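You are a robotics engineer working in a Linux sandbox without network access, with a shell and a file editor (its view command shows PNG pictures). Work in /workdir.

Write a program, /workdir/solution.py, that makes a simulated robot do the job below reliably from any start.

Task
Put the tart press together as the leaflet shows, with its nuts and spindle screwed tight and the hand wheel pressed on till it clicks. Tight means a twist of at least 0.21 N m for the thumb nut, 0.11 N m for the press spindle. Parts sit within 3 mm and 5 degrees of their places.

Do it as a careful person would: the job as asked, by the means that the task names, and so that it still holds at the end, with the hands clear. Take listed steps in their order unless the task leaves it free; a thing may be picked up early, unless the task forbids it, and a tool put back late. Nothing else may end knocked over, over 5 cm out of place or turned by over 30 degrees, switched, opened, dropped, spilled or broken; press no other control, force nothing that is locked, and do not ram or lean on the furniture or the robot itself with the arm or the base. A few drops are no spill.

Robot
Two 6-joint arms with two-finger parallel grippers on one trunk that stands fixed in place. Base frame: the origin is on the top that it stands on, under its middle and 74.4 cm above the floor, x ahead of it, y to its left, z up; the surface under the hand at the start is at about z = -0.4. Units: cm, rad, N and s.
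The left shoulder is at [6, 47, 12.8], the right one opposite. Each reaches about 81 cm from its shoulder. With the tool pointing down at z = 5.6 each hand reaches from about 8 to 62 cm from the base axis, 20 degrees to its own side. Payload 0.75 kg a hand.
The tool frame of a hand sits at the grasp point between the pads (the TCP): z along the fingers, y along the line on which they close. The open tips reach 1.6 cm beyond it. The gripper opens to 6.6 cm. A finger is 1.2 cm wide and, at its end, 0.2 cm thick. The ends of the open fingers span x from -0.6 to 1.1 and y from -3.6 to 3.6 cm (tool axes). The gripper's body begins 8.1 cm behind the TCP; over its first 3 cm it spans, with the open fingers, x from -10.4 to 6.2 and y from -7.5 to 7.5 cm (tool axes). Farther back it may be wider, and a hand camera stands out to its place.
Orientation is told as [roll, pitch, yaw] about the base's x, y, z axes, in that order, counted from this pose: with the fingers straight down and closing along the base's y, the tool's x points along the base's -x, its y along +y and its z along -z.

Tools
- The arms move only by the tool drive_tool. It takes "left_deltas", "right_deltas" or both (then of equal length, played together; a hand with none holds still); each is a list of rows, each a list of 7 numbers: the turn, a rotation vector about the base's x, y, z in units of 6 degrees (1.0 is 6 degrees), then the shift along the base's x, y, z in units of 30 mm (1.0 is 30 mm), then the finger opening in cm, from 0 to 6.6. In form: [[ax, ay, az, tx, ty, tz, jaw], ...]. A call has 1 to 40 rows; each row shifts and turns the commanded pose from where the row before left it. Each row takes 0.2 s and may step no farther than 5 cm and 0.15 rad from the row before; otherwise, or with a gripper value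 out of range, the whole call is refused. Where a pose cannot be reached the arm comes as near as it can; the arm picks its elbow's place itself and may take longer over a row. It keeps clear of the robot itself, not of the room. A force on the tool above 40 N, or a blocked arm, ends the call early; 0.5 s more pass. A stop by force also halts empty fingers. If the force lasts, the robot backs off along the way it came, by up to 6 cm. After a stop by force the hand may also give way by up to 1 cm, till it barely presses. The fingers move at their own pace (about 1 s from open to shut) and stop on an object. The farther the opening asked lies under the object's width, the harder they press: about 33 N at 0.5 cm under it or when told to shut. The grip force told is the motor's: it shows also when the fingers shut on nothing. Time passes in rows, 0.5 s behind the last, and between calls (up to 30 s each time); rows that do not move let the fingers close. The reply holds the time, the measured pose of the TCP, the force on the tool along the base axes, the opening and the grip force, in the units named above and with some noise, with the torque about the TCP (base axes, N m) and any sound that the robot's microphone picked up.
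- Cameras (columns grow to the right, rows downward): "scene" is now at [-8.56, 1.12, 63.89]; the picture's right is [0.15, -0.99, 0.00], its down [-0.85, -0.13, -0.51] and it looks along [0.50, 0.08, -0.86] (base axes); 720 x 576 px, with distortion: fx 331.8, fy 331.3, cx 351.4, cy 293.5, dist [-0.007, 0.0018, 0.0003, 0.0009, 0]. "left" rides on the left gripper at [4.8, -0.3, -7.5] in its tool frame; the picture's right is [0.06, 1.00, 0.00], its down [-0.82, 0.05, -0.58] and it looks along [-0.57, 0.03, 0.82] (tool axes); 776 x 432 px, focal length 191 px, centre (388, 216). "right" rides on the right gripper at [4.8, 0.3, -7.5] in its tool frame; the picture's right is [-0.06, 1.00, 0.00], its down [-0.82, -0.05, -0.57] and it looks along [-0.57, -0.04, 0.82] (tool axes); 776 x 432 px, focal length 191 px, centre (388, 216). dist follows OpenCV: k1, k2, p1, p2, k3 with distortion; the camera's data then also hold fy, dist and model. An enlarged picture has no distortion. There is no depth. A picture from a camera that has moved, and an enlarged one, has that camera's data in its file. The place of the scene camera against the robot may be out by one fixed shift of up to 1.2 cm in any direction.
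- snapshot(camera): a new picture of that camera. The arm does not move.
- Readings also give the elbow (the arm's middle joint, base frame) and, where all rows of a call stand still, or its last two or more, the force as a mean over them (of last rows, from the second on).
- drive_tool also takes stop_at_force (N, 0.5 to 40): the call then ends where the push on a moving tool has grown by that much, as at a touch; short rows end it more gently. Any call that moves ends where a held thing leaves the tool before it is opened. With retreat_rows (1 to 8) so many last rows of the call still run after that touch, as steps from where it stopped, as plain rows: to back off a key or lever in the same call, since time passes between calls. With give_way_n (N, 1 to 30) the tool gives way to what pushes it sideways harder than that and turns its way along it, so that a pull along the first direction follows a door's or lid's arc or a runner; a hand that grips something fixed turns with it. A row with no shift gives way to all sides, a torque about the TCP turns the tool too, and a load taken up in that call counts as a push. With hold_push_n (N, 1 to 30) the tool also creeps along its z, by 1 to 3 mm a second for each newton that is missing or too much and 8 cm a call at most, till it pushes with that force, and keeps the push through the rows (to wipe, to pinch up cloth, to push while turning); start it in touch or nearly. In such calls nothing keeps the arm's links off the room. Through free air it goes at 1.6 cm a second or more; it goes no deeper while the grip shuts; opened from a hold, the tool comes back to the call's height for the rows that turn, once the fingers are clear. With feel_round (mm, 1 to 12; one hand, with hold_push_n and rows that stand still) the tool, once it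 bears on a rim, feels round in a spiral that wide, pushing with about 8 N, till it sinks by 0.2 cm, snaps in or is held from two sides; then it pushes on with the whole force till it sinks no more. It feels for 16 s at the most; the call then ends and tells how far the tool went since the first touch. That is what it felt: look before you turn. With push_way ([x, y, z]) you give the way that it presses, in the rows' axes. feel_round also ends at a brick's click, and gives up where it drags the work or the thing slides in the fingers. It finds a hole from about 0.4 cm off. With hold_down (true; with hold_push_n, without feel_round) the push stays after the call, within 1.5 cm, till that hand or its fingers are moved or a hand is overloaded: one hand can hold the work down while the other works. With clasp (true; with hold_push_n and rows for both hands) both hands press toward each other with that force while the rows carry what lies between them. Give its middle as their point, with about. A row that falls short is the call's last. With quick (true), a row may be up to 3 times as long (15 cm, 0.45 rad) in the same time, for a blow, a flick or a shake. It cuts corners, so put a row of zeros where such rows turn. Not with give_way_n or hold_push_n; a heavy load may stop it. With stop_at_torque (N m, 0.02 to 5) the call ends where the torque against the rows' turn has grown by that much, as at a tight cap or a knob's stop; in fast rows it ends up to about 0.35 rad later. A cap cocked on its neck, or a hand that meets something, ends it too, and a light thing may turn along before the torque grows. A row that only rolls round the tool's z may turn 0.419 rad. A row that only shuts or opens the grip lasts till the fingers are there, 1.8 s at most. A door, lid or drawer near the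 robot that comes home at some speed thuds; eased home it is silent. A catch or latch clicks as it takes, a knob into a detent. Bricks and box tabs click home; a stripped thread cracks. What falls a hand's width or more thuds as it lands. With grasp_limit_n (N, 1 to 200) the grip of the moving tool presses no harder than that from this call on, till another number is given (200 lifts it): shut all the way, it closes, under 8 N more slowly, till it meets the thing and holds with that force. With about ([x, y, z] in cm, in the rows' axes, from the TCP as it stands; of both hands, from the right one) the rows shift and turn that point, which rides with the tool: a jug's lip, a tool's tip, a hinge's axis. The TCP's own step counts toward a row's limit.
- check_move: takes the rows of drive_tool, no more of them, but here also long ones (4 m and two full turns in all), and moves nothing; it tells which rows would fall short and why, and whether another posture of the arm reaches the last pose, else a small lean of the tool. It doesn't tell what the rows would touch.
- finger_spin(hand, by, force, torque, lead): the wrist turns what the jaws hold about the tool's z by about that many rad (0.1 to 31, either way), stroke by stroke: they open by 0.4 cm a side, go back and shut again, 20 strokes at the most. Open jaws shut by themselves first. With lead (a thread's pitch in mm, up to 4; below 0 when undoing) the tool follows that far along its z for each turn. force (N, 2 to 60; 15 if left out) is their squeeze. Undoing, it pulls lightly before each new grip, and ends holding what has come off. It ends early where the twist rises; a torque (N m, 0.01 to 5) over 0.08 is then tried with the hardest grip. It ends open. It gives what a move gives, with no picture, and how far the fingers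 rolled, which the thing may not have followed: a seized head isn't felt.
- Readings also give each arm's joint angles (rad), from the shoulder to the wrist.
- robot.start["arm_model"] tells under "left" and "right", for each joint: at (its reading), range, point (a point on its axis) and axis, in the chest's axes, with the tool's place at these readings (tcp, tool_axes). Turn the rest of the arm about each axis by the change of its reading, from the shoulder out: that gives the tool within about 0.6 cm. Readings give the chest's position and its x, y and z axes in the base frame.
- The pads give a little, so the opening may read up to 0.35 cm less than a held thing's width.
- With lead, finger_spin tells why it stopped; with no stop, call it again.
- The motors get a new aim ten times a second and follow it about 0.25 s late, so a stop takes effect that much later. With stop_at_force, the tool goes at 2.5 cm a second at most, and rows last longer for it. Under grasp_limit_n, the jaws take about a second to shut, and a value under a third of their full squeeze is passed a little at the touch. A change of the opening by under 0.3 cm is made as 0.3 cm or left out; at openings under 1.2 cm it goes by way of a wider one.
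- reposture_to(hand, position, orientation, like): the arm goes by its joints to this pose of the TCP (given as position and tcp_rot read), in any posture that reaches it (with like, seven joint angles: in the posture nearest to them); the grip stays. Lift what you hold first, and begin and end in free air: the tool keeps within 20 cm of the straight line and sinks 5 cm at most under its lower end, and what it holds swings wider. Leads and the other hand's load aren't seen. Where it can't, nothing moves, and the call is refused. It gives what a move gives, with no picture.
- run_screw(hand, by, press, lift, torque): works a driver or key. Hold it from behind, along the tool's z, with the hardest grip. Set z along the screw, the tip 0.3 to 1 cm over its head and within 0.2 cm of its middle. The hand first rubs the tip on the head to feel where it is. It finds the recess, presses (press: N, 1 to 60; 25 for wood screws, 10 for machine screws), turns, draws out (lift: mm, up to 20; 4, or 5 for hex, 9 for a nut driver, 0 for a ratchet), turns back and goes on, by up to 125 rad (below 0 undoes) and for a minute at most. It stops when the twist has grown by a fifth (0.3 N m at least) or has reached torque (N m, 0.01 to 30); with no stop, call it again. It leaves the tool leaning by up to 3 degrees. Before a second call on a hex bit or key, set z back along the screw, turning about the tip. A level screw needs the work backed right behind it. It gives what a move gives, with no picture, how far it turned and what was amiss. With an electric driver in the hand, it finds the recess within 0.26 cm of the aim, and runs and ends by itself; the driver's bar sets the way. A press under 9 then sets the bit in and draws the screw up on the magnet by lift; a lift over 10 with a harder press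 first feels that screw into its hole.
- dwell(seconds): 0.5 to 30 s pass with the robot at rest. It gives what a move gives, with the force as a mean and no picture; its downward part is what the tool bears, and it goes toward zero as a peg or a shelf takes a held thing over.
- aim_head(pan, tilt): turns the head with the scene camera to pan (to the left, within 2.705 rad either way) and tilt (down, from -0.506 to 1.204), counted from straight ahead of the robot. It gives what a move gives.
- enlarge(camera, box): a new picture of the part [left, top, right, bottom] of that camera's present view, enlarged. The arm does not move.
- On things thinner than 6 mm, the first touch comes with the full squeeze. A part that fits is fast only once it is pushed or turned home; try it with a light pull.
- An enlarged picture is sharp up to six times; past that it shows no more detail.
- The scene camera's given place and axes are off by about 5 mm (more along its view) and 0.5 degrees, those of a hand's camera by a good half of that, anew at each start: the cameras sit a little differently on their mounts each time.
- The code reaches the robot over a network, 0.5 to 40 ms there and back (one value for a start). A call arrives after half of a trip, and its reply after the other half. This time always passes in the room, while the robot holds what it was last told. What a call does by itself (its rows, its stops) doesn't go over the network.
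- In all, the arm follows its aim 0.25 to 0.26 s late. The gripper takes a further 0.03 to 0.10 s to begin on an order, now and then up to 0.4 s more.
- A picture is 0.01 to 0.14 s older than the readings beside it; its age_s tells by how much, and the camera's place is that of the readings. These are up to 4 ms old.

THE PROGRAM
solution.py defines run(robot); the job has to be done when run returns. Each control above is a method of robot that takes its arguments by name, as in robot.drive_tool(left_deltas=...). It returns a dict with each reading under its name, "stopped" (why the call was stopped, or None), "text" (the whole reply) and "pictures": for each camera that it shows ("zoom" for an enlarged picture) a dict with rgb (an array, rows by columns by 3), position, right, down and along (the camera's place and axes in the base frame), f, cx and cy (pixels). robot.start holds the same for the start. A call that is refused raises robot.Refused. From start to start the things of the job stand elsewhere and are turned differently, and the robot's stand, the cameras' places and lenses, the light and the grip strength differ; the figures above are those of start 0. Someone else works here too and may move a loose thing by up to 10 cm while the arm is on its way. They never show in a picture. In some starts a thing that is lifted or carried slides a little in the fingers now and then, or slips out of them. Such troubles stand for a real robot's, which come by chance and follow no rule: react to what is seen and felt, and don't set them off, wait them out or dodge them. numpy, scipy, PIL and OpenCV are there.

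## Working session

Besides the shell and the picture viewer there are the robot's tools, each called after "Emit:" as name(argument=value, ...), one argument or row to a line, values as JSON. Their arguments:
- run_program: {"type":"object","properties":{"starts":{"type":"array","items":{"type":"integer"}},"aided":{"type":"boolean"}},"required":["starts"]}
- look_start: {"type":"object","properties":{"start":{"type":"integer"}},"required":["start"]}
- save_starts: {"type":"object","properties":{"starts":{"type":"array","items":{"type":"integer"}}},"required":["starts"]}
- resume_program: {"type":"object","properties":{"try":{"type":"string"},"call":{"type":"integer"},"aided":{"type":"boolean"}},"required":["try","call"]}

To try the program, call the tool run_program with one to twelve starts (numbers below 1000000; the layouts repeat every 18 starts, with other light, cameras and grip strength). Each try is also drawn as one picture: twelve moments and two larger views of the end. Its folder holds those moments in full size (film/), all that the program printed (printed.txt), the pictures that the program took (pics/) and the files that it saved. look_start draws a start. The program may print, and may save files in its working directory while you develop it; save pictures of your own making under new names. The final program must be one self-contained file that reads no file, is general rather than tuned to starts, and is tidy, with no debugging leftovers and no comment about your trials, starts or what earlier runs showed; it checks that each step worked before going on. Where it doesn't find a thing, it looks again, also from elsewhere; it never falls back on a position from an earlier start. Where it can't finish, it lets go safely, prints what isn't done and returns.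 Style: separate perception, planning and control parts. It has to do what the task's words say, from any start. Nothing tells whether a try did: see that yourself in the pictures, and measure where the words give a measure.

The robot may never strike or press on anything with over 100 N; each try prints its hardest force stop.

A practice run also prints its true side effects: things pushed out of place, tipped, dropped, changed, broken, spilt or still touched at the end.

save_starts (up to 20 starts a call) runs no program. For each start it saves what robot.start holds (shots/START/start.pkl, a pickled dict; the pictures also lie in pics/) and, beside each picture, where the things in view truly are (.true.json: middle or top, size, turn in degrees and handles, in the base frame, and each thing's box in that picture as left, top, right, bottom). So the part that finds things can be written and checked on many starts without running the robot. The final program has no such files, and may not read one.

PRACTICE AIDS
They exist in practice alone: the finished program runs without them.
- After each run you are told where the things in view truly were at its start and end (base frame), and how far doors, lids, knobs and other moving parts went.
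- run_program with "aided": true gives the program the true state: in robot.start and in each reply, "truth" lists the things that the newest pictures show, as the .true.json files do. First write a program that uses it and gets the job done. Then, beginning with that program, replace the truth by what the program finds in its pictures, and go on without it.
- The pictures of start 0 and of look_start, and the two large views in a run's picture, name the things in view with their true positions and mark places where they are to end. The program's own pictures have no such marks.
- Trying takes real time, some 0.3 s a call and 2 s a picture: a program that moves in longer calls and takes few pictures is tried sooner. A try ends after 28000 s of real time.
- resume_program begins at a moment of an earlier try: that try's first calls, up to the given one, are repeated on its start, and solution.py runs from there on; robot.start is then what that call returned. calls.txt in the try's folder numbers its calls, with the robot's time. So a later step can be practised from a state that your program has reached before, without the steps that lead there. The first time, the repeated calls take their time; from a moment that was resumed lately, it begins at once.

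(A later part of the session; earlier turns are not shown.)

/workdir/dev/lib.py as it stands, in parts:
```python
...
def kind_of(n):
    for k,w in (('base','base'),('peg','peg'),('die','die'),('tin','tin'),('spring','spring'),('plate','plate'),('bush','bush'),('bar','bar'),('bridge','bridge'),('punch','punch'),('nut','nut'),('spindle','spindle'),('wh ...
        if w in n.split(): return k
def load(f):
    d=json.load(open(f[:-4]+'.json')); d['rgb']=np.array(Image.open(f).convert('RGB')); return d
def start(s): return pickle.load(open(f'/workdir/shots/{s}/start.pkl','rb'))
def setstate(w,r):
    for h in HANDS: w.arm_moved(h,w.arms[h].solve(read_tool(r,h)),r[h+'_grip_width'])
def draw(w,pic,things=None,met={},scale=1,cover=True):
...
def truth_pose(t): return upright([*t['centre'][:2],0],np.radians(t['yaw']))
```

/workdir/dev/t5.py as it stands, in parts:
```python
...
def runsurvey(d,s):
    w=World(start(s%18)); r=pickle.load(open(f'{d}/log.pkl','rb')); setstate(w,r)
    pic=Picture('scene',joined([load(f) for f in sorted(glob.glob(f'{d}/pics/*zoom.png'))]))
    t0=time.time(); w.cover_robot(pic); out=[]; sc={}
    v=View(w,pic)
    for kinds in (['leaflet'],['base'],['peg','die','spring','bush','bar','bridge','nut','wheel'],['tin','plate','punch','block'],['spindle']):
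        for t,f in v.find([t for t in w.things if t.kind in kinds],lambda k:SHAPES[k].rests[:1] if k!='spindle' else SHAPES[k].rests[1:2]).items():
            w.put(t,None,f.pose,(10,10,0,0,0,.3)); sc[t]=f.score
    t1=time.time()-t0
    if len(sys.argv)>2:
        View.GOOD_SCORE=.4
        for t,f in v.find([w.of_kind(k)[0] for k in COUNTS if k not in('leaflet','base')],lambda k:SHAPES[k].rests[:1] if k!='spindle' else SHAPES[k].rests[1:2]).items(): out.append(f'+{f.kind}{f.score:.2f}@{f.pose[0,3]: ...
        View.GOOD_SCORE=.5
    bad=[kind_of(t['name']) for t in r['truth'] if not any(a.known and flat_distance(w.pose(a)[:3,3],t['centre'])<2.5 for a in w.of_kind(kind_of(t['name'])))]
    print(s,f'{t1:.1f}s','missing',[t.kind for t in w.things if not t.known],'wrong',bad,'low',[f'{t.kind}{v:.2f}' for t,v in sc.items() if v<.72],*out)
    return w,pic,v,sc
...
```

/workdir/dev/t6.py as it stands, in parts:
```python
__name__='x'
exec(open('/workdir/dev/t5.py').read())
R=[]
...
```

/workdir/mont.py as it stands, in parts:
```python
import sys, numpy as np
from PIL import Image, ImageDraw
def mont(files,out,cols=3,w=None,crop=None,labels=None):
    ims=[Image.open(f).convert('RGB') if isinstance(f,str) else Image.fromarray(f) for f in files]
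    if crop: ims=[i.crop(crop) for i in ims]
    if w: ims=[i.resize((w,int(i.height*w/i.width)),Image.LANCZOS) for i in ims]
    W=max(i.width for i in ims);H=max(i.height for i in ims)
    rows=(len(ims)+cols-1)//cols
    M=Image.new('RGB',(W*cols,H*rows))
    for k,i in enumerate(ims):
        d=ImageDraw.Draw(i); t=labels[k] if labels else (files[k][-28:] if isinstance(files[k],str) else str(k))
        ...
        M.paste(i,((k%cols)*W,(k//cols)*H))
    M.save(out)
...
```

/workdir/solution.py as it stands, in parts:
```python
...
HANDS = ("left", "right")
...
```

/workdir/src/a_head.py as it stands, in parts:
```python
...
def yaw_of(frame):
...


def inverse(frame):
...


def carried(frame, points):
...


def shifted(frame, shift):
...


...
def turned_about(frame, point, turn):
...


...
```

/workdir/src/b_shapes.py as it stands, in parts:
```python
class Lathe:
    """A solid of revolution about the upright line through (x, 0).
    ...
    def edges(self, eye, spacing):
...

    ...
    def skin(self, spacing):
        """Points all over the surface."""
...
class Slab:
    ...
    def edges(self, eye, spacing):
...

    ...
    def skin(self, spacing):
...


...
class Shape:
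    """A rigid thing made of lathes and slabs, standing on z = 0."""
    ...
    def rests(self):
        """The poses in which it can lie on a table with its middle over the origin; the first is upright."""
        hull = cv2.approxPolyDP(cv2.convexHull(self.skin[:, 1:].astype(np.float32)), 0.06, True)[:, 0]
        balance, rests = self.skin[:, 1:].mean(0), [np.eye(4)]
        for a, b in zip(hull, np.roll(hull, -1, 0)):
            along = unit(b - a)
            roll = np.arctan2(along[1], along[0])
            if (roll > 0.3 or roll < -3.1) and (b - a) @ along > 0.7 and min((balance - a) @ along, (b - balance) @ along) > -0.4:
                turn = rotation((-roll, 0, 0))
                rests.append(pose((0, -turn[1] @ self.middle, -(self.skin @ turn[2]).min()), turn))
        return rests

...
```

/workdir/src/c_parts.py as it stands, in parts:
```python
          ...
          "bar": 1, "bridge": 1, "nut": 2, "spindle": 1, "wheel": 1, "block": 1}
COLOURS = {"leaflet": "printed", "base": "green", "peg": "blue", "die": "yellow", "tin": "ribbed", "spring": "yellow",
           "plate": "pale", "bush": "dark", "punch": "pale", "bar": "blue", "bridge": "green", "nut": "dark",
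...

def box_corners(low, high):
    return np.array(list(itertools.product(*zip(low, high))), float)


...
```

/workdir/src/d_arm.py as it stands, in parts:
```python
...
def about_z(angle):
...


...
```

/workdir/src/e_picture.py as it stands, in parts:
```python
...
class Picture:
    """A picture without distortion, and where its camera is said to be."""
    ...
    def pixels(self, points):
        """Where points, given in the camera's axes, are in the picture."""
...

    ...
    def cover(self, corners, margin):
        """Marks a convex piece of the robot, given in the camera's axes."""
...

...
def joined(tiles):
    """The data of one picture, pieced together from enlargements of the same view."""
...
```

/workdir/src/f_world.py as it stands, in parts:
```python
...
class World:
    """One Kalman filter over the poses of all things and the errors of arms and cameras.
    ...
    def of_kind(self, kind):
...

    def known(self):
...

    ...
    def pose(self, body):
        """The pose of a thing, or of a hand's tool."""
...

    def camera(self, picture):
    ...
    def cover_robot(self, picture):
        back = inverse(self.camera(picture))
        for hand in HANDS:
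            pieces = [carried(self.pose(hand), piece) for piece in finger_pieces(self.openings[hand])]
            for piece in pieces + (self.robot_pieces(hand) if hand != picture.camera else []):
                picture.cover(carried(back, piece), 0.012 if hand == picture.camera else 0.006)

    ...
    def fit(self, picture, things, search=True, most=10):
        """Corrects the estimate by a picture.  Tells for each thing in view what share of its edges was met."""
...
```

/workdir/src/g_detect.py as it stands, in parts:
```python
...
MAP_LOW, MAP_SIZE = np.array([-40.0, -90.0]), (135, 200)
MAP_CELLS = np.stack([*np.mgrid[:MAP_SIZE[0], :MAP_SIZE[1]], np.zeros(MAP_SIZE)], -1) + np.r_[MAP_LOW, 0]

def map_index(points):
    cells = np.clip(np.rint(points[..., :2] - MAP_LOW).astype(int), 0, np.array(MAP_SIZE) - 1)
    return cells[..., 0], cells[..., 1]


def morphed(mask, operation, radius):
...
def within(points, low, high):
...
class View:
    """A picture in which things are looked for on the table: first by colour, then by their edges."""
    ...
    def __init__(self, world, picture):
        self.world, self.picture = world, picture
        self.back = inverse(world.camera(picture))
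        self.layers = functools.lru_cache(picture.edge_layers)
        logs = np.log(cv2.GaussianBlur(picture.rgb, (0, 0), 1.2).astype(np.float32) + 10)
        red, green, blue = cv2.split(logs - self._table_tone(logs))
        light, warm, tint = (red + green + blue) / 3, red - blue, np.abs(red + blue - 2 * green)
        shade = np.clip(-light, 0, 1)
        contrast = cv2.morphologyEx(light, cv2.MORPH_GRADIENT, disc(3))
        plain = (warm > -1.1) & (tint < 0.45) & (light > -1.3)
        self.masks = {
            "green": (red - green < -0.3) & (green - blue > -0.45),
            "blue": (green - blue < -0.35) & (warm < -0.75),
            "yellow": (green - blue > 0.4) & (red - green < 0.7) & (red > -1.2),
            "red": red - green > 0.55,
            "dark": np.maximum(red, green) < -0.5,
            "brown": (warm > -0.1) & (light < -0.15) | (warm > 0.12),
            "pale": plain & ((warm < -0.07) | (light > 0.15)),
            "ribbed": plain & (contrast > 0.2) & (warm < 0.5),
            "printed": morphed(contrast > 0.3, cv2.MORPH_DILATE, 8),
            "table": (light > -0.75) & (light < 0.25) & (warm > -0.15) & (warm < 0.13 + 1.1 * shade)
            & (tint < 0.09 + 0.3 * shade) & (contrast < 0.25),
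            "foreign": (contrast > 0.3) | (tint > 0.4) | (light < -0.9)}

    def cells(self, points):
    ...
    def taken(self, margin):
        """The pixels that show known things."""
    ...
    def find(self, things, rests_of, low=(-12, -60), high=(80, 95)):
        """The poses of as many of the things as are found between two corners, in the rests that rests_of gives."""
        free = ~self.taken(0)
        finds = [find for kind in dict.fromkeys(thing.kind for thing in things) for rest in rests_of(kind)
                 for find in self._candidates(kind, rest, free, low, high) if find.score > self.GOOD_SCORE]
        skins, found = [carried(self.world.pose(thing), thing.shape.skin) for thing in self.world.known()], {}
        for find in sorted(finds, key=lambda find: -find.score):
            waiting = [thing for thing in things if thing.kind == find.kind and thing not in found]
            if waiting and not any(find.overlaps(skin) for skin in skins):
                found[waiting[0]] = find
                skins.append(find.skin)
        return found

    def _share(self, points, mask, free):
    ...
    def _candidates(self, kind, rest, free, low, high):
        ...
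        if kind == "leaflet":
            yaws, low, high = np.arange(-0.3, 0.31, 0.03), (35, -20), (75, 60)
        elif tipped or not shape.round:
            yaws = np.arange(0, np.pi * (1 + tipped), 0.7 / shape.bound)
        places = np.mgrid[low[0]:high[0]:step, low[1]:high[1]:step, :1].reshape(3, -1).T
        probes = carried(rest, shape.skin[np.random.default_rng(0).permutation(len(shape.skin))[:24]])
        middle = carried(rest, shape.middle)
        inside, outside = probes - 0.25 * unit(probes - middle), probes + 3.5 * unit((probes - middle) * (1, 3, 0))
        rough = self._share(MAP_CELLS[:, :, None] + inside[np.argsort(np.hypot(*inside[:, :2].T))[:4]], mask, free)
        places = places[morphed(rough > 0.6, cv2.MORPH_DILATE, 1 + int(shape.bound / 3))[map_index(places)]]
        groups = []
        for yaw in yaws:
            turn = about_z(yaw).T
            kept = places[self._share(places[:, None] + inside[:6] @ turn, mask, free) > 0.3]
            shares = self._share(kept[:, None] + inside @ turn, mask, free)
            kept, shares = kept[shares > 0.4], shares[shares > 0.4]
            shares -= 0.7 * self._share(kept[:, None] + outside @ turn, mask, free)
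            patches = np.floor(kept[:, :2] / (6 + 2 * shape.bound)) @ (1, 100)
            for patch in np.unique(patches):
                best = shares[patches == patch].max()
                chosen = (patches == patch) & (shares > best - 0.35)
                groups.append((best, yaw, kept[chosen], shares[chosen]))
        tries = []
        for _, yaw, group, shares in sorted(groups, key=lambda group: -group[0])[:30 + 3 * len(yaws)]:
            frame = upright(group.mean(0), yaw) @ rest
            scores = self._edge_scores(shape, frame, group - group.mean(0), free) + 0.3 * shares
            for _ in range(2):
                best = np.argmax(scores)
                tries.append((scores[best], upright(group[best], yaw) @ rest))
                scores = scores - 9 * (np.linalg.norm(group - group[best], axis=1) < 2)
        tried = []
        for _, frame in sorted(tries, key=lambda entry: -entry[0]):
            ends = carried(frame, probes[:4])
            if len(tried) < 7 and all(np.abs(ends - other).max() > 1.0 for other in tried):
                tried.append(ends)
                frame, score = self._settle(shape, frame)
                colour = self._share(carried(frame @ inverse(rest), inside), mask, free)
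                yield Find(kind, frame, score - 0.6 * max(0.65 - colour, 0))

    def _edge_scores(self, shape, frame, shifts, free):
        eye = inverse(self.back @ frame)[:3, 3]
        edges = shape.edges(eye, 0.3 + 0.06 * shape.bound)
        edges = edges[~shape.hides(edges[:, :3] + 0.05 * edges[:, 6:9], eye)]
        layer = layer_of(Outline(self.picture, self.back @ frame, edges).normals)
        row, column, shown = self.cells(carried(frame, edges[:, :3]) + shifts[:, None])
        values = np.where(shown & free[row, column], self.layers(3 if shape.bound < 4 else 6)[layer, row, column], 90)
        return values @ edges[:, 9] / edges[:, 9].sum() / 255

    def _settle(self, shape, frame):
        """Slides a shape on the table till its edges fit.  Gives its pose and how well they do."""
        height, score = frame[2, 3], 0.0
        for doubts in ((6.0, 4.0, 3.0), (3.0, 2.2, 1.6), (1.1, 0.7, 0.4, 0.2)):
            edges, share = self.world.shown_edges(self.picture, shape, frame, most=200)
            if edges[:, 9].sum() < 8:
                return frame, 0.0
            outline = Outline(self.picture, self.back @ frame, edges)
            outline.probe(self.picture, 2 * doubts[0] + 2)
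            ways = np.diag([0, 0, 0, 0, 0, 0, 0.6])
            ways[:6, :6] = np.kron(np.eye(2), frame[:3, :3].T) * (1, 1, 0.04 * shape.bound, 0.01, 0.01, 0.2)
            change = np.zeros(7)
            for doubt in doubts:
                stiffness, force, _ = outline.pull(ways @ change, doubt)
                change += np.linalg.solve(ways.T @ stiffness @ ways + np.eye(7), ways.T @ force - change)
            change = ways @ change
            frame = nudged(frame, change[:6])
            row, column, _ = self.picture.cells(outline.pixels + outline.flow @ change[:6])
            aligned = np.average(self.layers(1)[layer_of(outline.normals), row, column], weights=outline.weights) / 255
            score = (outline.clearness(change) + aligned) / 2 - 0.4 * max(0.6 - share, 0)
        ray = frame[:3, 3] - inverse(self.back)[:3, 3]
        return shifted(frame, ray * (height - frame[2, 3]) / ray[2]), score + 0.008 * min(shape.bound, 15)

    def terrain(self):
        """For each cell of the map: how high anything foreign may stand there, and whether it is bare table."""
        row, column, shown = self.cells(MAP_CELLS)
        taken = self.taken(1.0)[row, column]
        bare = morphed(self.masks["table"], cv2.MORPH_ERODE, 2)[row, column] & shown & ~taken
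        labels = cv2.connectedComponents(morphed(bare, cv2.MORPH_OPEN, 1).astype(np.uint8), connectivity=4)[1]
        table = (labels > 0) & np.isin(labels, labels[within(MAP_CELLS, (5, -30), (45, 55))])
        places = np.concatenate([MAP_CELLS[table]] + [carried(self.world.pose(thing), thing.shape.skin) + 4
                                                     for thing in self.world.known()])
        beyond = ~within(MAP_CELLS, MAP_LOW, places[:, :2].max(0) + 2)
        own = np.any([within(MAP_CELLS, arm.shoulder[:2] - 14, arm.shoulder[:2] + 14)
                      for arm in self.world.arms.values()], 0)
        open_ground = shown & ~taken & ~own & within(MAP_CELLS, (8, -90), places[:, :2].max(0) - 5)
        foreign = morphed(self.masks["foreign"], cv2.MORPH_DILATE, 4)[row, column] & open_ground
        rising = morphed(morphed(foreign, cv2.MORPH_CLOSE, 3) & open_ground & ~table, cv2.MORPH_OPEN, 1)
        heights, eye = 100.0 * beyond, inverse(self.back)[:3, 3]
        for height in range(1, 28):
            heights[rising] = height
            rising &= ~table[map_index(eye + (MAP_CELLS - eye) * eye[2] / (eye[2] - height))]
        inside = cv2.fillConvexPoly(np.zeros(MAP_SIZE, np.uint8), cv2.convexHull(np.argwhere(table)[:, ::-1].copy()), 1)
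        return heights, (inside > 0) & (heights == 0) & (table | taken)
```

View /tmp/m3.png

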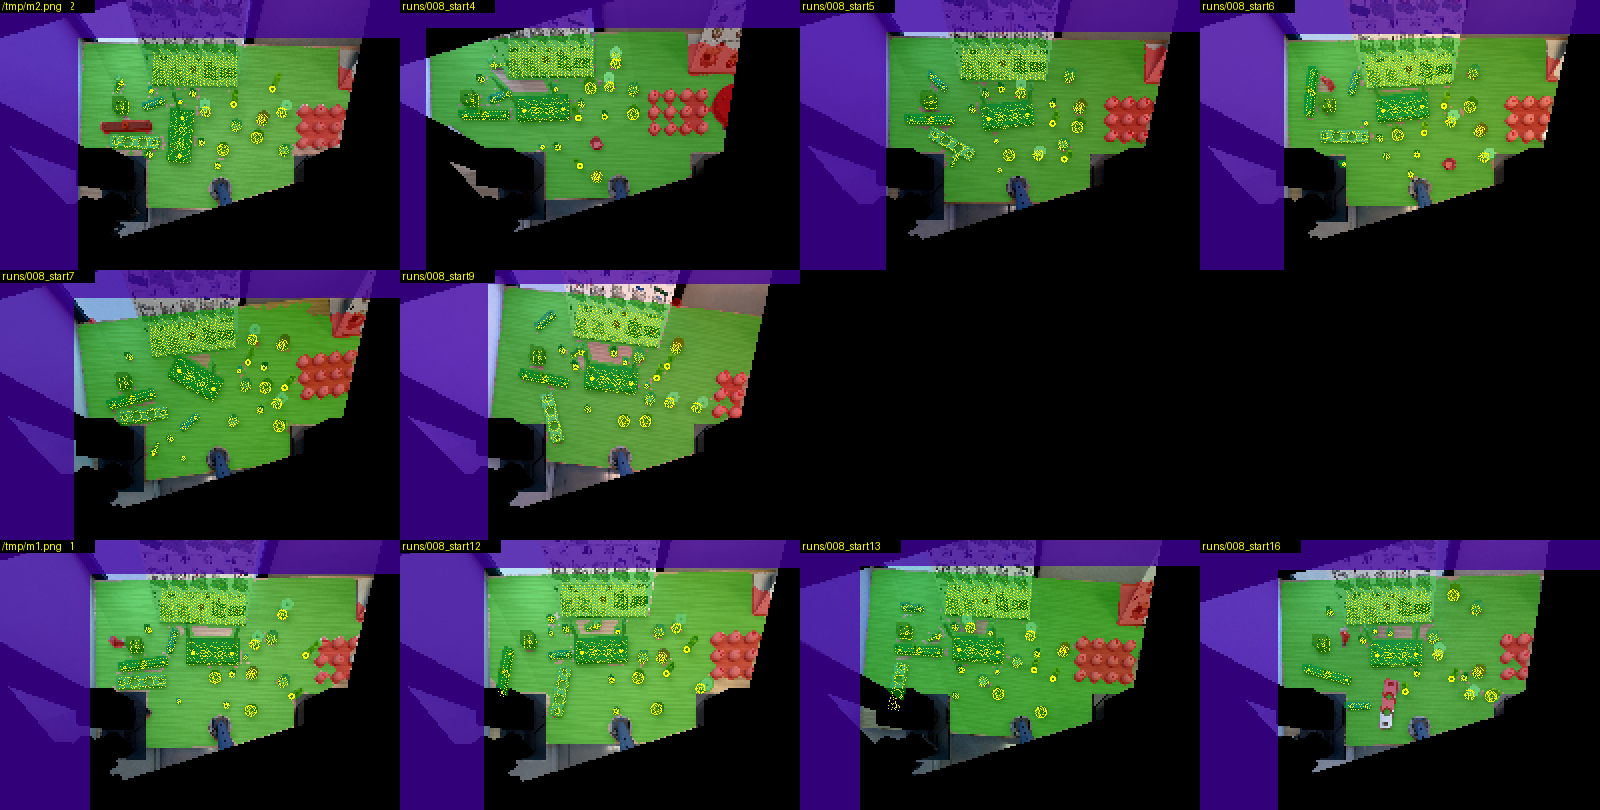

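```bash
cd /workdir && cat > dev/t8.py <<'E'
exec(open('/workdir/dev/lib.py').read())
ims=[]
for s,k,(x,y) in ((2,'green',(30,46)),(16,'pale',(16,16)),(1,'ribbed',(41,52)),(6,'ribbed',(55,46)),(16,'ribbed',(48,38)),(6,'ribbed',(11,-14)),(9,'ribbed',(52,0))):
    d=f'runs/008_start{s}'; w=World(start(s)); r=pickle.load(open(f'{d}/log.pkl','rb')); setstate(w,r)
    pic=Picture('scene',joined([load(f) for f in sorted(glob.glob(f'{d}/pics/*zoom.png'))])); w.cover_robot(pic); v=View(w,pic)
    u,c=pic.pixels(carried(v.back,(x,y,1))).astype(int); h=160 if k!='ribbed' else 60
    a=pic.rgb[c-h:c+h,u-h:u+h]; m=np.dstack([v.masks[k],v.masks['pale'],v.masks['table']])[c-h:c+h,u-h:u+h].astype(np.uint8)*255
    ims.append(cv2.resize(np.vstack([a,m]),(230,460)))
mont(ims,'/tmp/m1.png',7)
E
python dev/t8.py
```

```text
(no output)
```

View /tmp/m1.png

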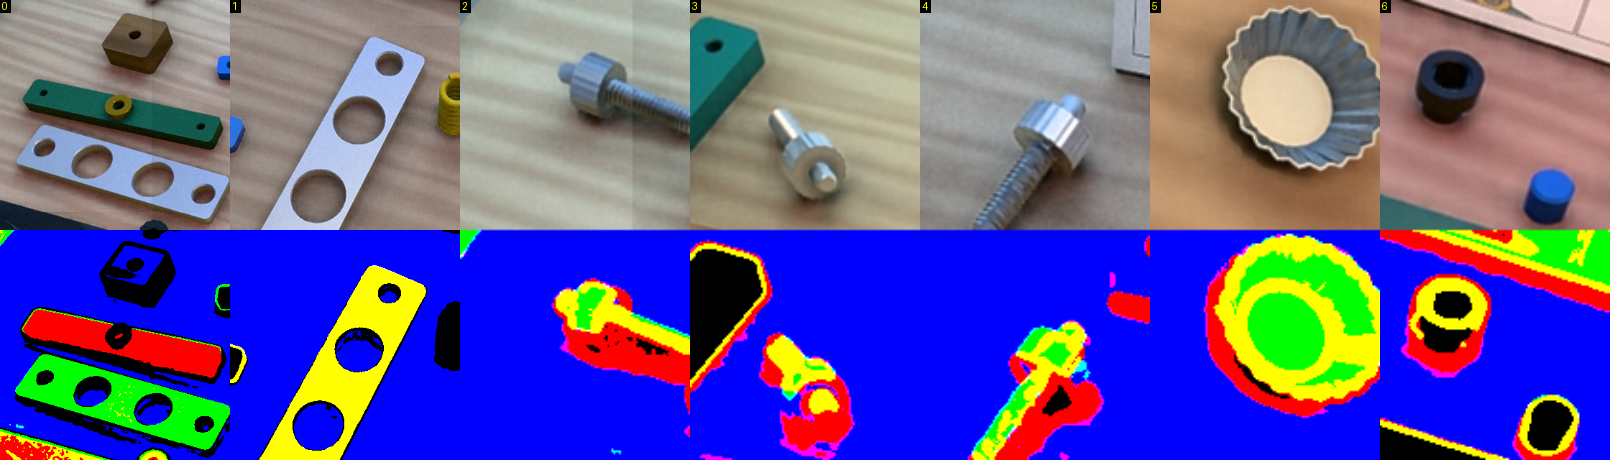

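```bash
cd /workdir && python - <<'E'
s=open('/workdir/src/c_parts.py').read()
s=s.replace('"ribbed"','"metal"')
open('/workdir/src/c_parts.py','w').write(s)
s=open('/workdir/src/g_detect.py').read()
s=s.replace('''            "pale": plain & ((warm < -0.07) | (light > 0.15)),
            "ribbed": plain & (contrast > 0.2) & (warm < 0.5),
''','''            "pale": pale,
            "metal": pale | plain & (contrast > 0.2) & (warm < 0.25),
''').replace('''        self.masks = {''','''        pale = plain & ((warm < -0.07) | (light > 0.15))
        self.masks = {''')
s=s.replace('''        rough = self._share(MAP_CELLS[:, :, None] + inside[np.argsort(np.hypot(*inside[:, :2].T))[:4]], mask, free)
        places = places[morphed(rough > 0.6, cv2.MORPH_DILATE, 1 + int(shape.bound / 3))[map_index(places)]]
''','''        row, column, shown = self.cells(MAP_CELLS + middle)
        coloured = morphed(mask & free, cv2.MORPH_OPEN, 3)[row, column] & shown
        places = places[morphed(coloured, cv2.MORPH_DILATE, 1 + int(shape.bound / 2))[map_index(places)]]
''')
s=s.replace("len(tried) < 7 and all(np.abs(ends - other).max() > 1.0 for other in tried):\n                tried.append(ends)\n                frame, score = self._settle(shape, frame)\n",
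"len(tried) < 10 and all(np.abs(ends - other).max() > apart for other, apart in tried):\n                frame, score = self._settle(shape, frame)\n                tried.append((ends, 3.0 if score > 0.7 else 1.0))\n")
s=s.replace('''        free = ~self.taken(0)
''','''        self.back = inverse(self.world.camera(self.picture))
        free = ~self.taken(0.3)
''')
s=s.replace('''        beyond = ~within(MAP_CELLS, MAP_LOW, places[:, :2].max(0) + 2)
''','''        axes = self.world.pose(self.world.of_kind("leaflet")[0])[:3, :2]
        outside = (MAP_CELLS @ axes - (places @ axes).max(0)).max(2)
''').replace("within(MAP_CELLS, (8, -90), places[:, :2].max(0) - 5)","(MAP_CELLS[..., 0] > 8) & (outside < -5)").replace("100.0 * beyond","100.0 * (outside > 3)")
open('/workdir/src/g_detect.py','w').write(s)
s=open('/workdir/src/f_world.py').read()
s=s.replace('''        back = inverse(self.camera(picture))
        for hand in HANDS:
            pieces =''','''        back = inverse(self.camera(picture))
        for box in TRUNK_BOXES:
            picture.cover(carried(back, box_corners(*box)), 0)
        for hand in HANDS:
            pieces =''')
open('/workdir/src/f_world.py','w').write(s)
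s=open('/workdir/src/c_parts.py').read()
s=s.replace('''

def box_corners(''','''TRUNK_BOXES = [((-4.5, -4.5, 0), (4.5, 4.5, 3))] + [((-2.8, -2.8, z), (2.8, 2.8, z + 10)) for z in range(0, 60, 10)]


def box_corners(''',1)
open('/workdir/src/c_parts.py','w').write(s)
s=open('/workdir/dev/t5.py').read()
s=s.replace("'nut','wheel'],['tin','plate','punch','block'],['spindle']):\n","'nut','wheel','plate','punch'],['tin','block'],['spindle']):\n        new=[]\n").replace("sc[t]=f.score\n","sc[t]=f.score; new.append(t)\n        w.fit(pic,new,False,20)\n").replace("<2.5 for","<3.5 for")
open('/workdir/dev/t5.py','w').write(s)
E
grep -n "TRUNK_BOXES" -B2 -A3 src/c_parts.py | head -12
(python dev/t5.py 'runs/008_start1*' 1 & python dev/t5.py 'runs/008_start[2-9]' 1; wait)
```

```text
68-              ((2.3, -1.4, -9.2), (6.3, 1.4, -6.9)), ((-11.4, -2.2, -13.7), (-6.5, 2.2, -9.3)),
69-              ((-6.5, -2.0, -13.5), (-4.0, 2.0, -11.0)), ((-4.1, -2.2, -17), (3.0, 2.2, -9.3)))
70:TRUNK_BOXES = [((-4.5, -4.5, 0), (4.5, 4.5, 3))] + [((-2.8, -2.8, z), (2.8, 2.8, z + 10)) for z in range(0, 60, 10)]
71-
72-
73-def box_corners(low, high):
1 15.1s missing ['peg', 'die', 'tin', 'bush', 'bush', 'punch', 'punch', 'spindle', 'wheel'] wrong ['die', 'tin', 'bush', 'punch', 'peg', 'bush', 'punch'] low ['leaflet0.68'] +tin0.48@32,-48 +plate0.47@-12,12 +bridge0.42@15,47 +bar0.42@-5,-1 +spindle0.42@44,-51
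12 17.2s missing ['peg', 'die', 'spring', 'spring', 'bush', 'bush', 'punch', 'spindle', 'wheel'] wrong ['die', 'tin', 'spring', 'bush', 'punch', 'peg', 'tin', 'spring', 'bush'] low ['leaflet0.72', 'tin0.57', 'tin0.53'] +block0.64@66,-59 +tin0.51@35,-54 +bar0.51@-5,-1 +bridge0.46@80,65 +plate0.45@6,-40
13 15.9s missing ['spring', 'spring', 'bush', 'punch', 'spindle', 'wheel'] wrong ['tin', 'spring', 'bush', 'spring', 'punch'] low ['die0.70', 'tin0.54'] +tin0.56@42,-38 +block0.43@55,-59 +bridge0.41@15,45
16 14.7s missing ['die', 'tin', 'spring', 'bush', 'bush', 'punch', 'spindle'] wrong ['die', 'tin', 'bush', 'punch', 'tin', 'spring', 'bush'] low ['leaflet0.71', 'tin0.53'] +tin0.47@26,-50 +plate0.42@74,52
2 16.4s missing ['die', 'die', 'tin', 'spring', 'spring', 'punch', 'bridge', 'spindle', 'wheel'] wrong ['die', 'tin', 'spring', 'bush', 'punch', 'die', 'spring', 'bridge'] low ['leaflet0.71', 'punch0.66', 'bush0.52'] +spindle0.49@-3,-5 +tin0.47@29,-48 +block0.41@60,-54 +plate0.40@14,-49
4 11.7s missing ['die', 'plate', 'punch', 'punch', 'spindle'] wrong ['punch', 'die', 'tin', 'punch', 'plate'] low ['tin0.54'] +bar0.69@80,11 +tin0.54@28,-32 +block0.51@60,-55 +bridge0.48@15,47 +spindle0.47@58,-51 +plate0.43@79,15
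5 15.6s missing ['spring', 'bush', 'punch', 'punch', 'spindle', 'wheel'] wrong ['punch', 'tin', 'spring', 'bush', 'punch'] low ['die0.72', 'tin0.59', 'tin0.54'] +tin0.52@41,-45 +block0.46@64,-57 +bar0.42@-9,-0 +punch0.42@-0,3
6 15.2s missing ['die', 'spring', 'spring', 'bush', 'spindle'] wrong ['tin', 'spring', 'punch', 'die', 'tin', 'spring', 'bush'] low ['punch0.55', 'tin0.54', 'tin0.54'] +bar0.60@-9,-2 +tin0.55@33,-45 +block0.54@64,-58 +spindle0.48@-4,-5
7 20.3s missing ['peg', 'die', 'spring', 'plate', 'bush', 'bush', 'punch', 'spindle', 'wheel'] wrong ['die', 'tin', 'spring', 'bush', 'punch', 'peg', 'tin', 'bush', 'plate'] low ['spring0.67', 'tin0.54', 'tin0.51'] +plate0.89@22,37 +tin0.53@32,-44 +spindle0.49@8,29 +peg0.43@-8,-2 +bar0.41@0,57
9 15.0s missing ['base', 'peg', 'peg', 'die', 'die', 'tin', 'tin', 'spring', 'spring', 'bush', 'punch', 'spindle', 'wheel'] wrong ['base', 'peg', 'die', 'tin', 'spring', 'punch', 'peg', 'die', 'tin', 'spring', 'bush'] low ['leaflet0.59', 'punch0.57', 'plate0.57'] +tin0.53@23,-49 +spindle0.47@-5,0 +nut0.47@-3,1 +bar0.45@-2,-4 +plate0.40@14,46
```

```bash
cd /workdir && cat > dev/t8.py <<'E'
exec(open('/workdir/dev/lib.py').read())
C=[]
for f in glob.glob('runs/00[45]_start*/pics/*_[lr]*.json'):
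    d=json.load(open(f)); d['rgb']=np.zeros((432,776,3),np.uint8); p=Picture('x',d); q=carried(inverse(p.stated),[(0,0,z) for z in range(0,40,2)])
    C.append(((p.cells(p.pixels(q))[2]&(q[:,2]>3)).sum(),f))
ims=[]
for n,f in sorted(C)[::-1][:3]+[(0,'runs/008_start1/pics/004_scene.json')]:
    p=Picture('x',load(f[:-5]+'.png')); im=p.rgb.copy(); q=carried(inverse(p.stated),[(x,0,z) for z in range(0,60,10) for x in (0,-10)])
    for u in p.pixels(q[q[:,2]>2]): cv2.circle(im,tuple(u.astype(int)),3,(255,0,255),-1)
    ims.append(im[-432:])
mont(ims,'/tmp/m1.png',2,600)
E
python dev/t8.py
```

```text
(no output)
```

View /tmp/m1.png

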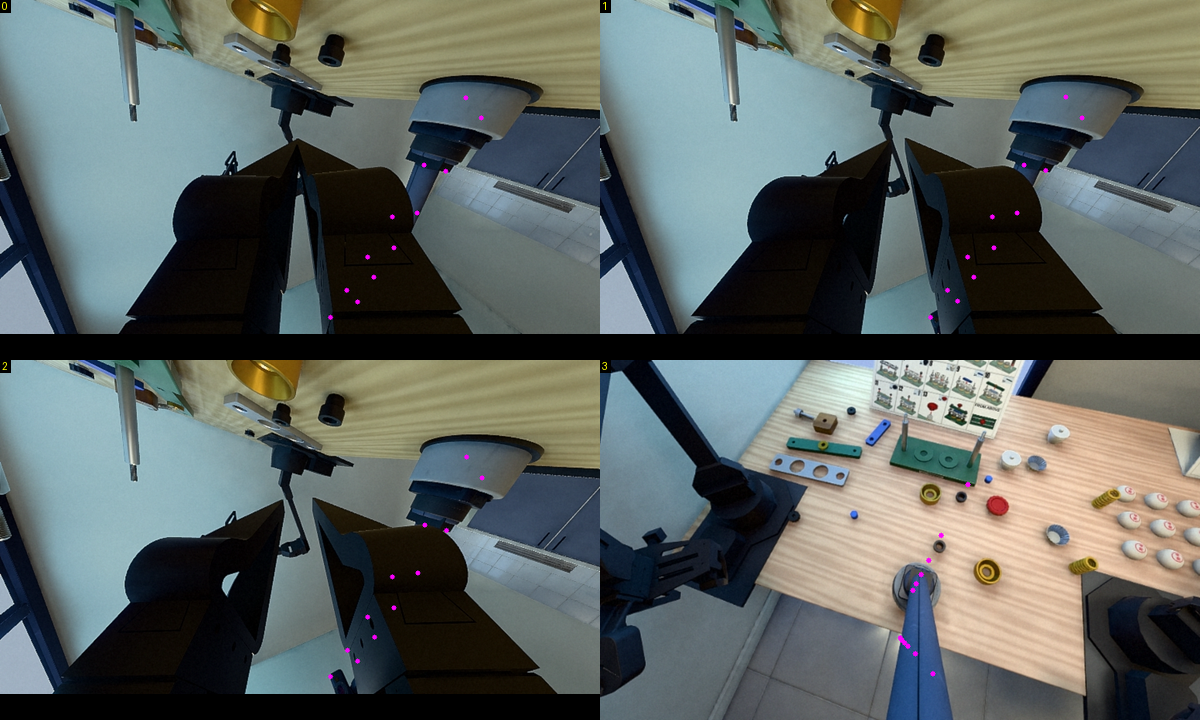

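```bash
cd /workdir && python - <<'E'
s=open('/workdir/src/c_parts.py').read()
s=s.replace('''TRUNK_BOXES = [((-4.5, -4.5, 0), (4.5, 4.5, 3))] + [((-2.8, -2.8, z), (2.8, 2.8, z + 10)) for z in range(0, 60, 10)]
''','''# Boxes of the trunk and of the mast that leans back from it to the head.
TRUNK_BOXES = ([((-4.6, -4.6, 0), (4.6, 4.6, 4)), ((-3.2, -3.2, 4), (3.2, 3.2, 13))]
               + [((-0.5 - 0.29 * z, -2, z), (5.2 - 0.29 * z, 2, z + 6)) for z in range(13, 55, 6)])
''')
open('/workdir/src/c_parts.py','w').write(s)
E
(python dev/t5.py 'runs/008_start1*' 1 & python dev/t5.py 'runs/008_start[2-9]' 1; wait)
```

```text
1 19.0s missing ['bridge', 'spindle'] wrong ['bridge'] low ['punch0.71'] +nut0.60@32,37 +plate0.53@79,-17 +tin0.51@32,-48 +bridge0.49@15,47
12 16.3s missing ['spindle'] wrong [] low [] +tin0.56@26,-45 +peg0.49@-2,53 +spindle0.46@-8,5 +bridge0.45@78,63 +plate0.45@6,-39 +bar0.42@1,55
13 16.5s missing ['spindle'] wrong [] low [] +tin0.54@42,-31 +bridge0.43@15,46 +nut0.42@59,-59 +spindle0.42@-1,58 +peg0.42@-4,48
16 16.0s missing ['spindle'] wrong ['plate'] low ['plate0.50'] +plate0.77@12,15 +tin0.48@26,-49
2 19.1s missing ['spindle', 'wheel'] wrong [] low ['punch0.72', 'punch0.70'] +wheel0.75@34,-21 +tin0.48@21,-40 +plate0.48@79,-11 +spindle0.41@23,-58 +bar0.41@80,69
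4 14.0s missing ['plate', 'spindle'] wrong ['plate'] low [] +tin0.60@27,-17 +block0.50@60,-56 +nut0.49@63,-43 +bridge0.48@15,47 +bar0.42@-1,57
5 16.3s missing [] wrong [] low ['spindle0.51'] +tin0.53@25,-52 +bar0.43@-0,57 +plate0.43@5,-38
6 16.6s missing ['spindle'] wrong [] low [] +tin0.57@24,-59 +punch0.50@-11,2 +spindle0.46@-9,5 +bar0.44@80,66
7 19.9s missing ['base'] wrong ['base'] low ['spindle0.54'] +tin0.54@39,-43 +plate0.49@5,-39 +bar0.45@-0,57 +bridge0.41@36,12 +spindle0.41@72,-14
9 17.4s missing ['base', 'spindle'] wrong ['base'] low ['tin0.69'] +tin0.51@30,-48 +block0.49@77,-27 +bridge0.45@34,5 +spindle0.45@-11,5 +plate0.41@13,47 +bar0.41@1,55 +nut0.40@51,19
```

```bash
cd /workdir && cat > dev/t8.py <<'E'
exec(open('/workdir/dev/lib.py').read())
ims=[]
old=View._settle
def st(self,shape,frame):
    r=old(self,shape,frame); LOG.append((frame,*r)); return r
View._settle=st
f=lambda T:f'{T[0,3]:.1f},{T[1,3]:.1f},{np.degrees(yaw_of(T)):.0f}'
for s,k,(x,y) in ((7,'base',(41,19)),(9,'base',(42,5)),(1,'bridge',(31,38)),(2,'wheel',(34,-21)),(1,'spindle',(41,51)),(16,'spindle',(47,38)),(12,'spindle',(49,13))):
    d=f'runs/008_start{s}'; w=World(start(s)); r=pickle.load(open(f'{d}/log.pkl','rb')); setstate(w,r)
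    pic=Picture('scene',joined([load(f) for f in sorted(glob.glob(f'{d}/pics/*zoom.png'))])); w.cover_robot(pic); v=View(w,pic); LOG=[]
    t=w.of_kind(k)[0]; v.find([t],lambda k:SHAPES[k].rests[k=='spindle':][:1],(x-8,y-8),(x+8,y+8))
    print(s,k,[(t['centre'][:2],t['yaw']) for t in r['truth'] if kind_of(t['name'])==k],' | '.join(f'{f(a)}>{f(b)} {c:.2f}' for a,b,c in LOG[:5]))
    w.put(t,None,max(LOG,key=lambda a:a[2])[1],np.zeros(6))
    u,c=pic.pixels(carried(v.back,(x,y,1))).astype(int); h=int(SHAPES[k].bound*11+20)
    ims.append(cv2.resize(draw(w,pic,scale=2)[2*(c-h):2*(c+h),2*(u-h):2*(u+h)],(400,400)))
mont(ims,'/tmp/m1.png',4)
E
python dev/t8.py
```

```text
7 base [([39.8, 10.7], 62.0)] 39.6,11.7,61>39.4,11.5,62 0.82 | 37.6,12.3,73>38.0,12.2,72 0.43 | 37.6,12.3,50>37.7,12.2,52 0.41 | 38.3,11.7,76>38.6,11.7,71 0.42 | 38.9,11.7,78>38.7,11.8,73 0.36
9 base [([38.0, 4.1], -95.0)] 39.3,3.6,83>39.2,3.7,85 0.85 | 38.6,3.6,98>38.4,3.4,97 0.38 | 37.3,3.6,91>37.6,3.6,89 0.44 | 40.6,4.2,96>40.5,4.1,94 0.41 | 37.3,2.9,98>37.5,3.1,98 0.40
1 bridge [([30.3, 37.4], -82.0)] 32.3,37.4,96>32.2,37.5,97 0.99 | 32.3,38.0,113>32.2,37.5,111 0.38 | 30.4,36.8,110>30.4,36.8,109 0.34 | 31.0,36.2,106>31.1,36.6,106 0.31 | 29.8,38.0,82>29.7,37.9,83 0.36
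2 wheel [] 34.5,-21.6,0>34.6,-21.5,0 0.74
1 spindle [] 42.6,46.5,0>42.4,46.7,-6 0.63 | 43.8,46.6,11>44.0,46.4,15 0.34 | 43.3,52.1,159>43.4,51.9,161 0.40 | 44.0,45.7,23>44.2,45.8,25 0.41 | 43.9,54.2,159>44.0,54.4,155 0.38
16 spindle [] 41.5,37.5,-99>41.8,37.7,-102 0.67 | 49.4,37.0,91>49.5,37.1,93 0.38 | 55.8,35.4,159>55.8,35.5,161 0.46 | 53.5,27.7,-8>53.8,27.8,-4 0.41 | 46.7,37.0,91>46.7,37.2,93 0.33
12 spindle [] 49.2,15.6,-155>49.3,15.8,-157 0.66 | 52.0,10.2,34>51.4,10.1,27 0.39 | 55.7,15.4,148>56.1,15.4,147 0.41 | 52.3,15.9,170>51.5,16.2,-178 0.37 | 48.8,16.9,-167>48.8,16.7,-162 0.38
```

View /tmp/m1.png

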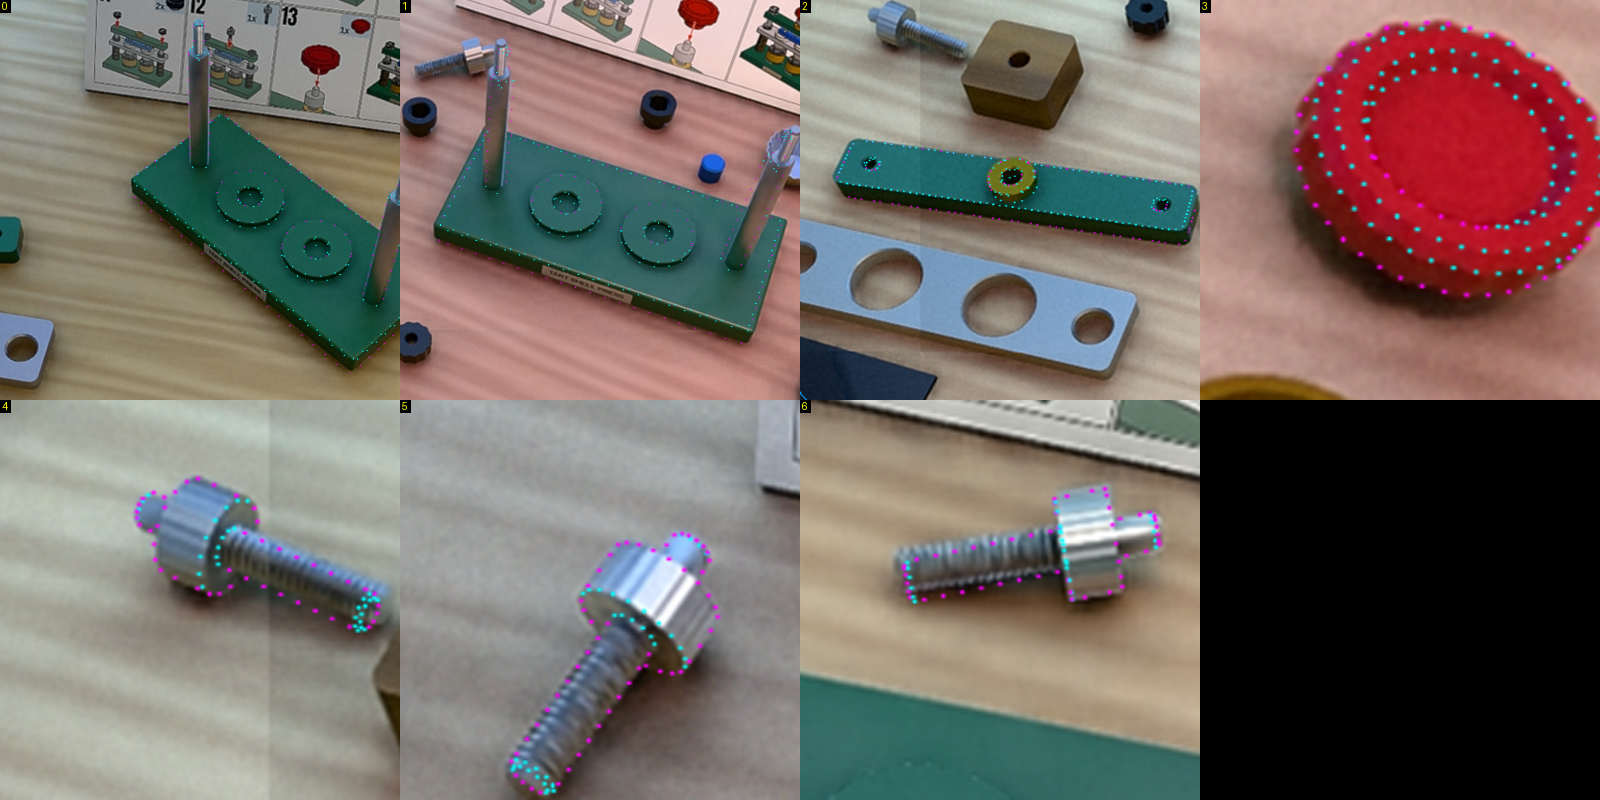

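```bash
cd /workdir && python - <<'E'
s=open('/workdir/src/g_detect.py').read()
s=s.replace('''            scores = self._edge_scores(shape, frame, group - group.mean(0), free) + 0.3 * shares
''','''            moves = [pose(shift) for shift in group - group.mean(0)]
            scores = self._edge_scores(shape, frame, moves, free, 5) + 0.3 * shares
''')
s=s.replace('''                frame, score = self._settle(shape, frame)
''','''                turns = [turned_about(np.eye(4), frame[:3, 3], about_z(turn / shape.bound))
                         for turn in ((0, -0.25, 0.25, -0.5, 0.5) if len(yaws) > 1 else (0,))]
                moves = [shifted(turn, shift) for turn in turns for shift in FINE_SHIFTS]
                frame, score = self._settle(shape, moves[np.argmax(self._edge_scores(shape, frame, moves, free, 2))] @ frame)
''')
s=s.replace("def _edge_scores(self, shape, frame, shifts, free):","def _edge_scores(self, shape, frame, moves, free, slack):")
s=s.replace('''        row, column, shown = self.cells(carried(frame, edges[:, :3]) + shifts[:, None])
''','''        moves = np.array(moves)[:, :3].transpose(0, 2, 1)
        row, column, shown = self.cells(carried(frame, edges[:, :3]) @ moves[:, :3] + moves[:, 3:])
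''').replace("self.layers(3 if shape.bound < 4 else 6)","self.layers(slack)")
s=s.replace("((6.0, 4.0, 3.0), (3.0, 2.2, 1.6), (1.1, 0.7, 0.4, 0.2))","((2.0, 1.6, 1.2), (0.9, 0.6, 0.4, 0.2))")
s=s.replace('''

def map_index''','''FINE_SHIFTS = np.mgrid[-4:5, -4:5, :1].reshape(3, -1).T * 0.17


def map_index''',1)
open('/workdir/src/g_detect.py','w').write(s)
E
cat > dev/t8.py <<'E'
exec(open('/workdir/dev/lib.py').read())
V=[]
for s,(x,y) in ((1,(42,48)),(16,(44,38)),(12,(49,13)),(7,(9,27)),(13,(46,44))):
    d=f'runs/008_start{s}'; w=World(start(s)); r=pickle.load(open(f'{d}/log.pkl','rb')); setstate(w,r)
    pic=Picture('scene',joined([load(f) for f in sorted(glob.glob(f'{d}/pics/*zoom.png'))])); w.cover_robot(pic)
    for t in r['truth']:
        th=[a for a in w.of_kind(kind_of(t['name'])) if not a.known]
        if th: w.put(th[0],None,truth_pose(t),(.05,.05,0,0,0,.01))
    w.fit(pic,w.known(),most=20); v=View(w,pic); row=[]
    for L in (4.2,4.4,4.6,4.8,5,5.2):
        SHAPES['spindle']=S=Shape(Lathe([(0, 0), (0.46, 0), (0.56, 0.1), (0.56, L)], rough=0.04),Lathe([(0, L), (1.39, L), (1.39, L+1.4), (0, L+1.4)], rough=0.02),Lathe([(0.5, L+1.4), (0.5, L+2.5), (0.4, L+2.6), (0, L+2.6)]))
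        row.append(max([f.score for f in v._candidates('spindle',S.rests[1],~v.taken(.3),(x-7,y-7),(x+7,y+7))]+[0]))
    print(s,np.array(row))
E
python dev/t8.py
```

```text
1 [0.63 0.69 0.27 0.62 0.28 0.58]
16 [0.68 0.68 0.28 0.61 0.27 0.6 ]
12 [0.74 0.77 0.42 0.72 0.45 0.69]
7 [0.72 0.73 0.4  0.66 0.4  0.61]
13 [0.64 0.68 0.33 0.61 0.31 0.6 ]
```

```bash
cd /workdir && sed -i 's/^        return rests$/        return sorted(rests, key=lambda rest: -rest[2, 2])/' src/b_shapes.py && (python dev/t5.py 'runs/008_start1*' 1 & python dev/t5.py 'runs/008_start[2-9]' 1; wait)
```

```text
1 18.6s missing ['bridge', 'spindle'] wrong ['bridge'] low ['leaflet0.69', 'punch0.71'] +nut0.60@32,38 +plate0.53@79,-16 +bridge0.51@15,48 +tin0.51@32,-48 +bar0.46@79,63 +spindle0.42@42,-51
12 15.7s missing ['spindle'] wrong [] low ['leaflet0.70'] +tin0.58@26,-45 +bridge0.44@80,64 +bar0.43@1,55 +spindle0.43@48,16
13 15.8s missing ['spindle'] wrong [] low [] +tin0.55@33,-38 +bridge0.49@15,48 +nut0.46@59,-59 +spindle0.44@-5,57 +plate0.42@14,-48
16 15.2s missing ['spindle'] wrong [] low [] +bar0.53@80,-14 +plate0.51@75,55 +tin0.48@26,-49 +bridge0.41@5,38 +peg0.40@-2,50
2 19.6s missing ['spindle'] wrong [] low ['punch0.71'] +tin0.48@21,-40 +spindle0.47@23,-58 +bar0.44@77,64 +plate0.41@13,-49 +bridge0.40@4,38
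4 13.2s missing ['plate'] wrong ['plate'] low ['spindle0.51'] +tin0.58@28,-17 +block0.47@59,-43 +nut0.45@61,-54 +bar0.45@-1,56 +bridge0.43@15,46
5 16.7s missing ['spindle'] wrong [] low [] +tin0.52@33,-45 +plate0.45@5,-39 +bar0.41@-10,38
6 15.7s missing ['spindle'] wrong [] low [] +tin0.54@32,-44 +plate0.48@4,-39 +bar0.48@-1,56
7 20.1s missing [] wrong [] low [] +tin0.54@32,-43 +nut0.49@-5,2 +plate0.46@14,-47 +spindle0.44@-7,4 +bar0.43@-0,57
9 15.4s missing ['bridge', 'spindle'] wrong ['bridge'] low ['base0.58', 'plate0.54'] +nut0.65@39,37 +tin0.53@22,-47 +plate0.50@5,-39 +block0.47@78,-27 +spindle0.44@-11,5 +bar0.41@0,55
```

```bash
cd /workdir && cat > dev/t8.py <<'E'
__name__='x'
exec(open('/workdir/dev/t5.py').read())
old=View._settle; oc=View._candidates
f=lambda T:f'{T[0,3]:.1f},{T[1,3]:.1f},{np.degrees(yaw_of(T)):.0f}'
def st(self,shape,frame):
    global LAST
    r=old(self,shape,frame); LAST=r[1]; return r
def ca(self,kind,*a):
    for c in oc(self,kind,*a):
        if kind in('bridge','spindle','base'): print(kind[:2],f(c.pose),f'{LAST:.2f}>{c.score:.2f}',end=' | ')
        yield c
View._settle=st; View._candidates=ca
w,pic,v,sc=runsurvey('runs/008_start1',1); print(w.mean[:18])
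for k in ('bridge','spindle'): print(SHAPES[k].skin[np.random.default_rng(0).permutation(len(SHAPES[k].skin))[:24]].T)
E
python dev/t8.py
```

```text
ba 36.4,3.6,89 0.83>0.83 | ba 35.9,3.3,99 0.47>0.47 | ba 36.8,3.5,98 0.47>0.47 | ba 37.4,3.5,74 0.41>0.41 | ba 35.3,3.8,72 0.37>0.37 | ba 35.4,3.4,106 0.36>0.36 | ba 37.7,3.8,109 0.40>0.40 | ba 37.5,3.5,71 0.40>0.40 | ba 35.2,3.8,70 0.36>0.36 | ba 35.1,3.3,111 0.32>0.32 | br 15.3,47.4,90 0.49>0.49 | br 15.4,47.4,90 0.48>0.48 | br 15.4,47.4,82 0.19>0.19 | br 1.0,41.9,23 0.16>-0.01 | br 15.3,45.6,89 0.41>0.41 | br 15.5,45.7,76 0.21>0.21 | br 9.5,44.7,81 0.22>0.22 | br 7.3,44.8,94 0.21>0.20 | br 15.3,48.1,89 0.48>0.48 | br 0.2,60.0,170 0.09>0.09 | sp 42.3,-50.9,47 0.42>0.42 | sp 45.1,54.0,132 0.32>0.32 | sp 74.5,-12.1,166 0.40>0.40 | sp 78.0,-12.7,165 0.39>0.39 | sp 33.9,-51.0,29 0.35>0.35 | sp 43.7,52.7,143 0.36>0.36 | sp 11.0,36.5,-94 0.33>0.33 | sp 79.3,-13.0,165 0.39>0.39 | sp 79.8,-13.1,163 0.39>0.39 | sp 73.0,-11.7,-177 0.35>0.35 | 1 18.6s missing ['bridge', 'spindle'] wrong ['bridge'] low ['leaflet0.69', 'punch0.71']
[ 0.    0.   -0.73  0.    0.    0.    0.01  0.01 -0.56  0.    0.    0.   -0.    0.09  0.49 -0.   -0.01  0.  ]
[[-9.56 10.   -7.42  2.73  0.68 -8.87 -1.07 -6.13  4.78 -1.07  6.13  2.73  0.    9.84 -4.19 -9.34 -0.68  3.41 -6.14  9.56  1.42 10.92 -8.71  5.46]
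 [-0.43 -1.81  1.81  0.    0.    0.6   0.23 -1.81  0.6  -0.23  1.81 -0.6  -0.6  -0.43  1.81  0.26 -0.6   0.6   0.6  -0.6  -0.49 -0.6  -1.81  0.6 ]
 [ 1.52  0.    1.6   1.6   1.6   1.6   2.4   0.    1.6   2.4   1.6   1.6   1.6   1.04  0.    1.52  1.6   1.6   1.6   1.6   2.34  1.6   1.6   1.6 ]]
[[ 0.7   0.15 -0.4   0.15  0.23  0.47  1.06 -0.24 -1.39  1.06  0.7   0.24 -0.37  0.47 -0.37 -0.08 -1.06  0.69 -0.24  1.06 -0.08  1.31 -0.08  0.56]
 [ 1.2   0.48  0.29  0.48 -0.51  0.3   0.89  1.37  0.    0.89  1.2  -1.37 -0.42  0.3   0.27 -0.55 -0.89  0.   -1.37 -0.89  0.55  0.48  0.55  0.  ]
 [ 5.8   6.9   6.9   5.8   3.79  1.33  5.1   5.1   5.8   5.8   4.4   4.4   1.33  3.79  0.    3.17  5.1   5.8   5.8   5.1   1.94  5.1   3.79  1.33]]
```

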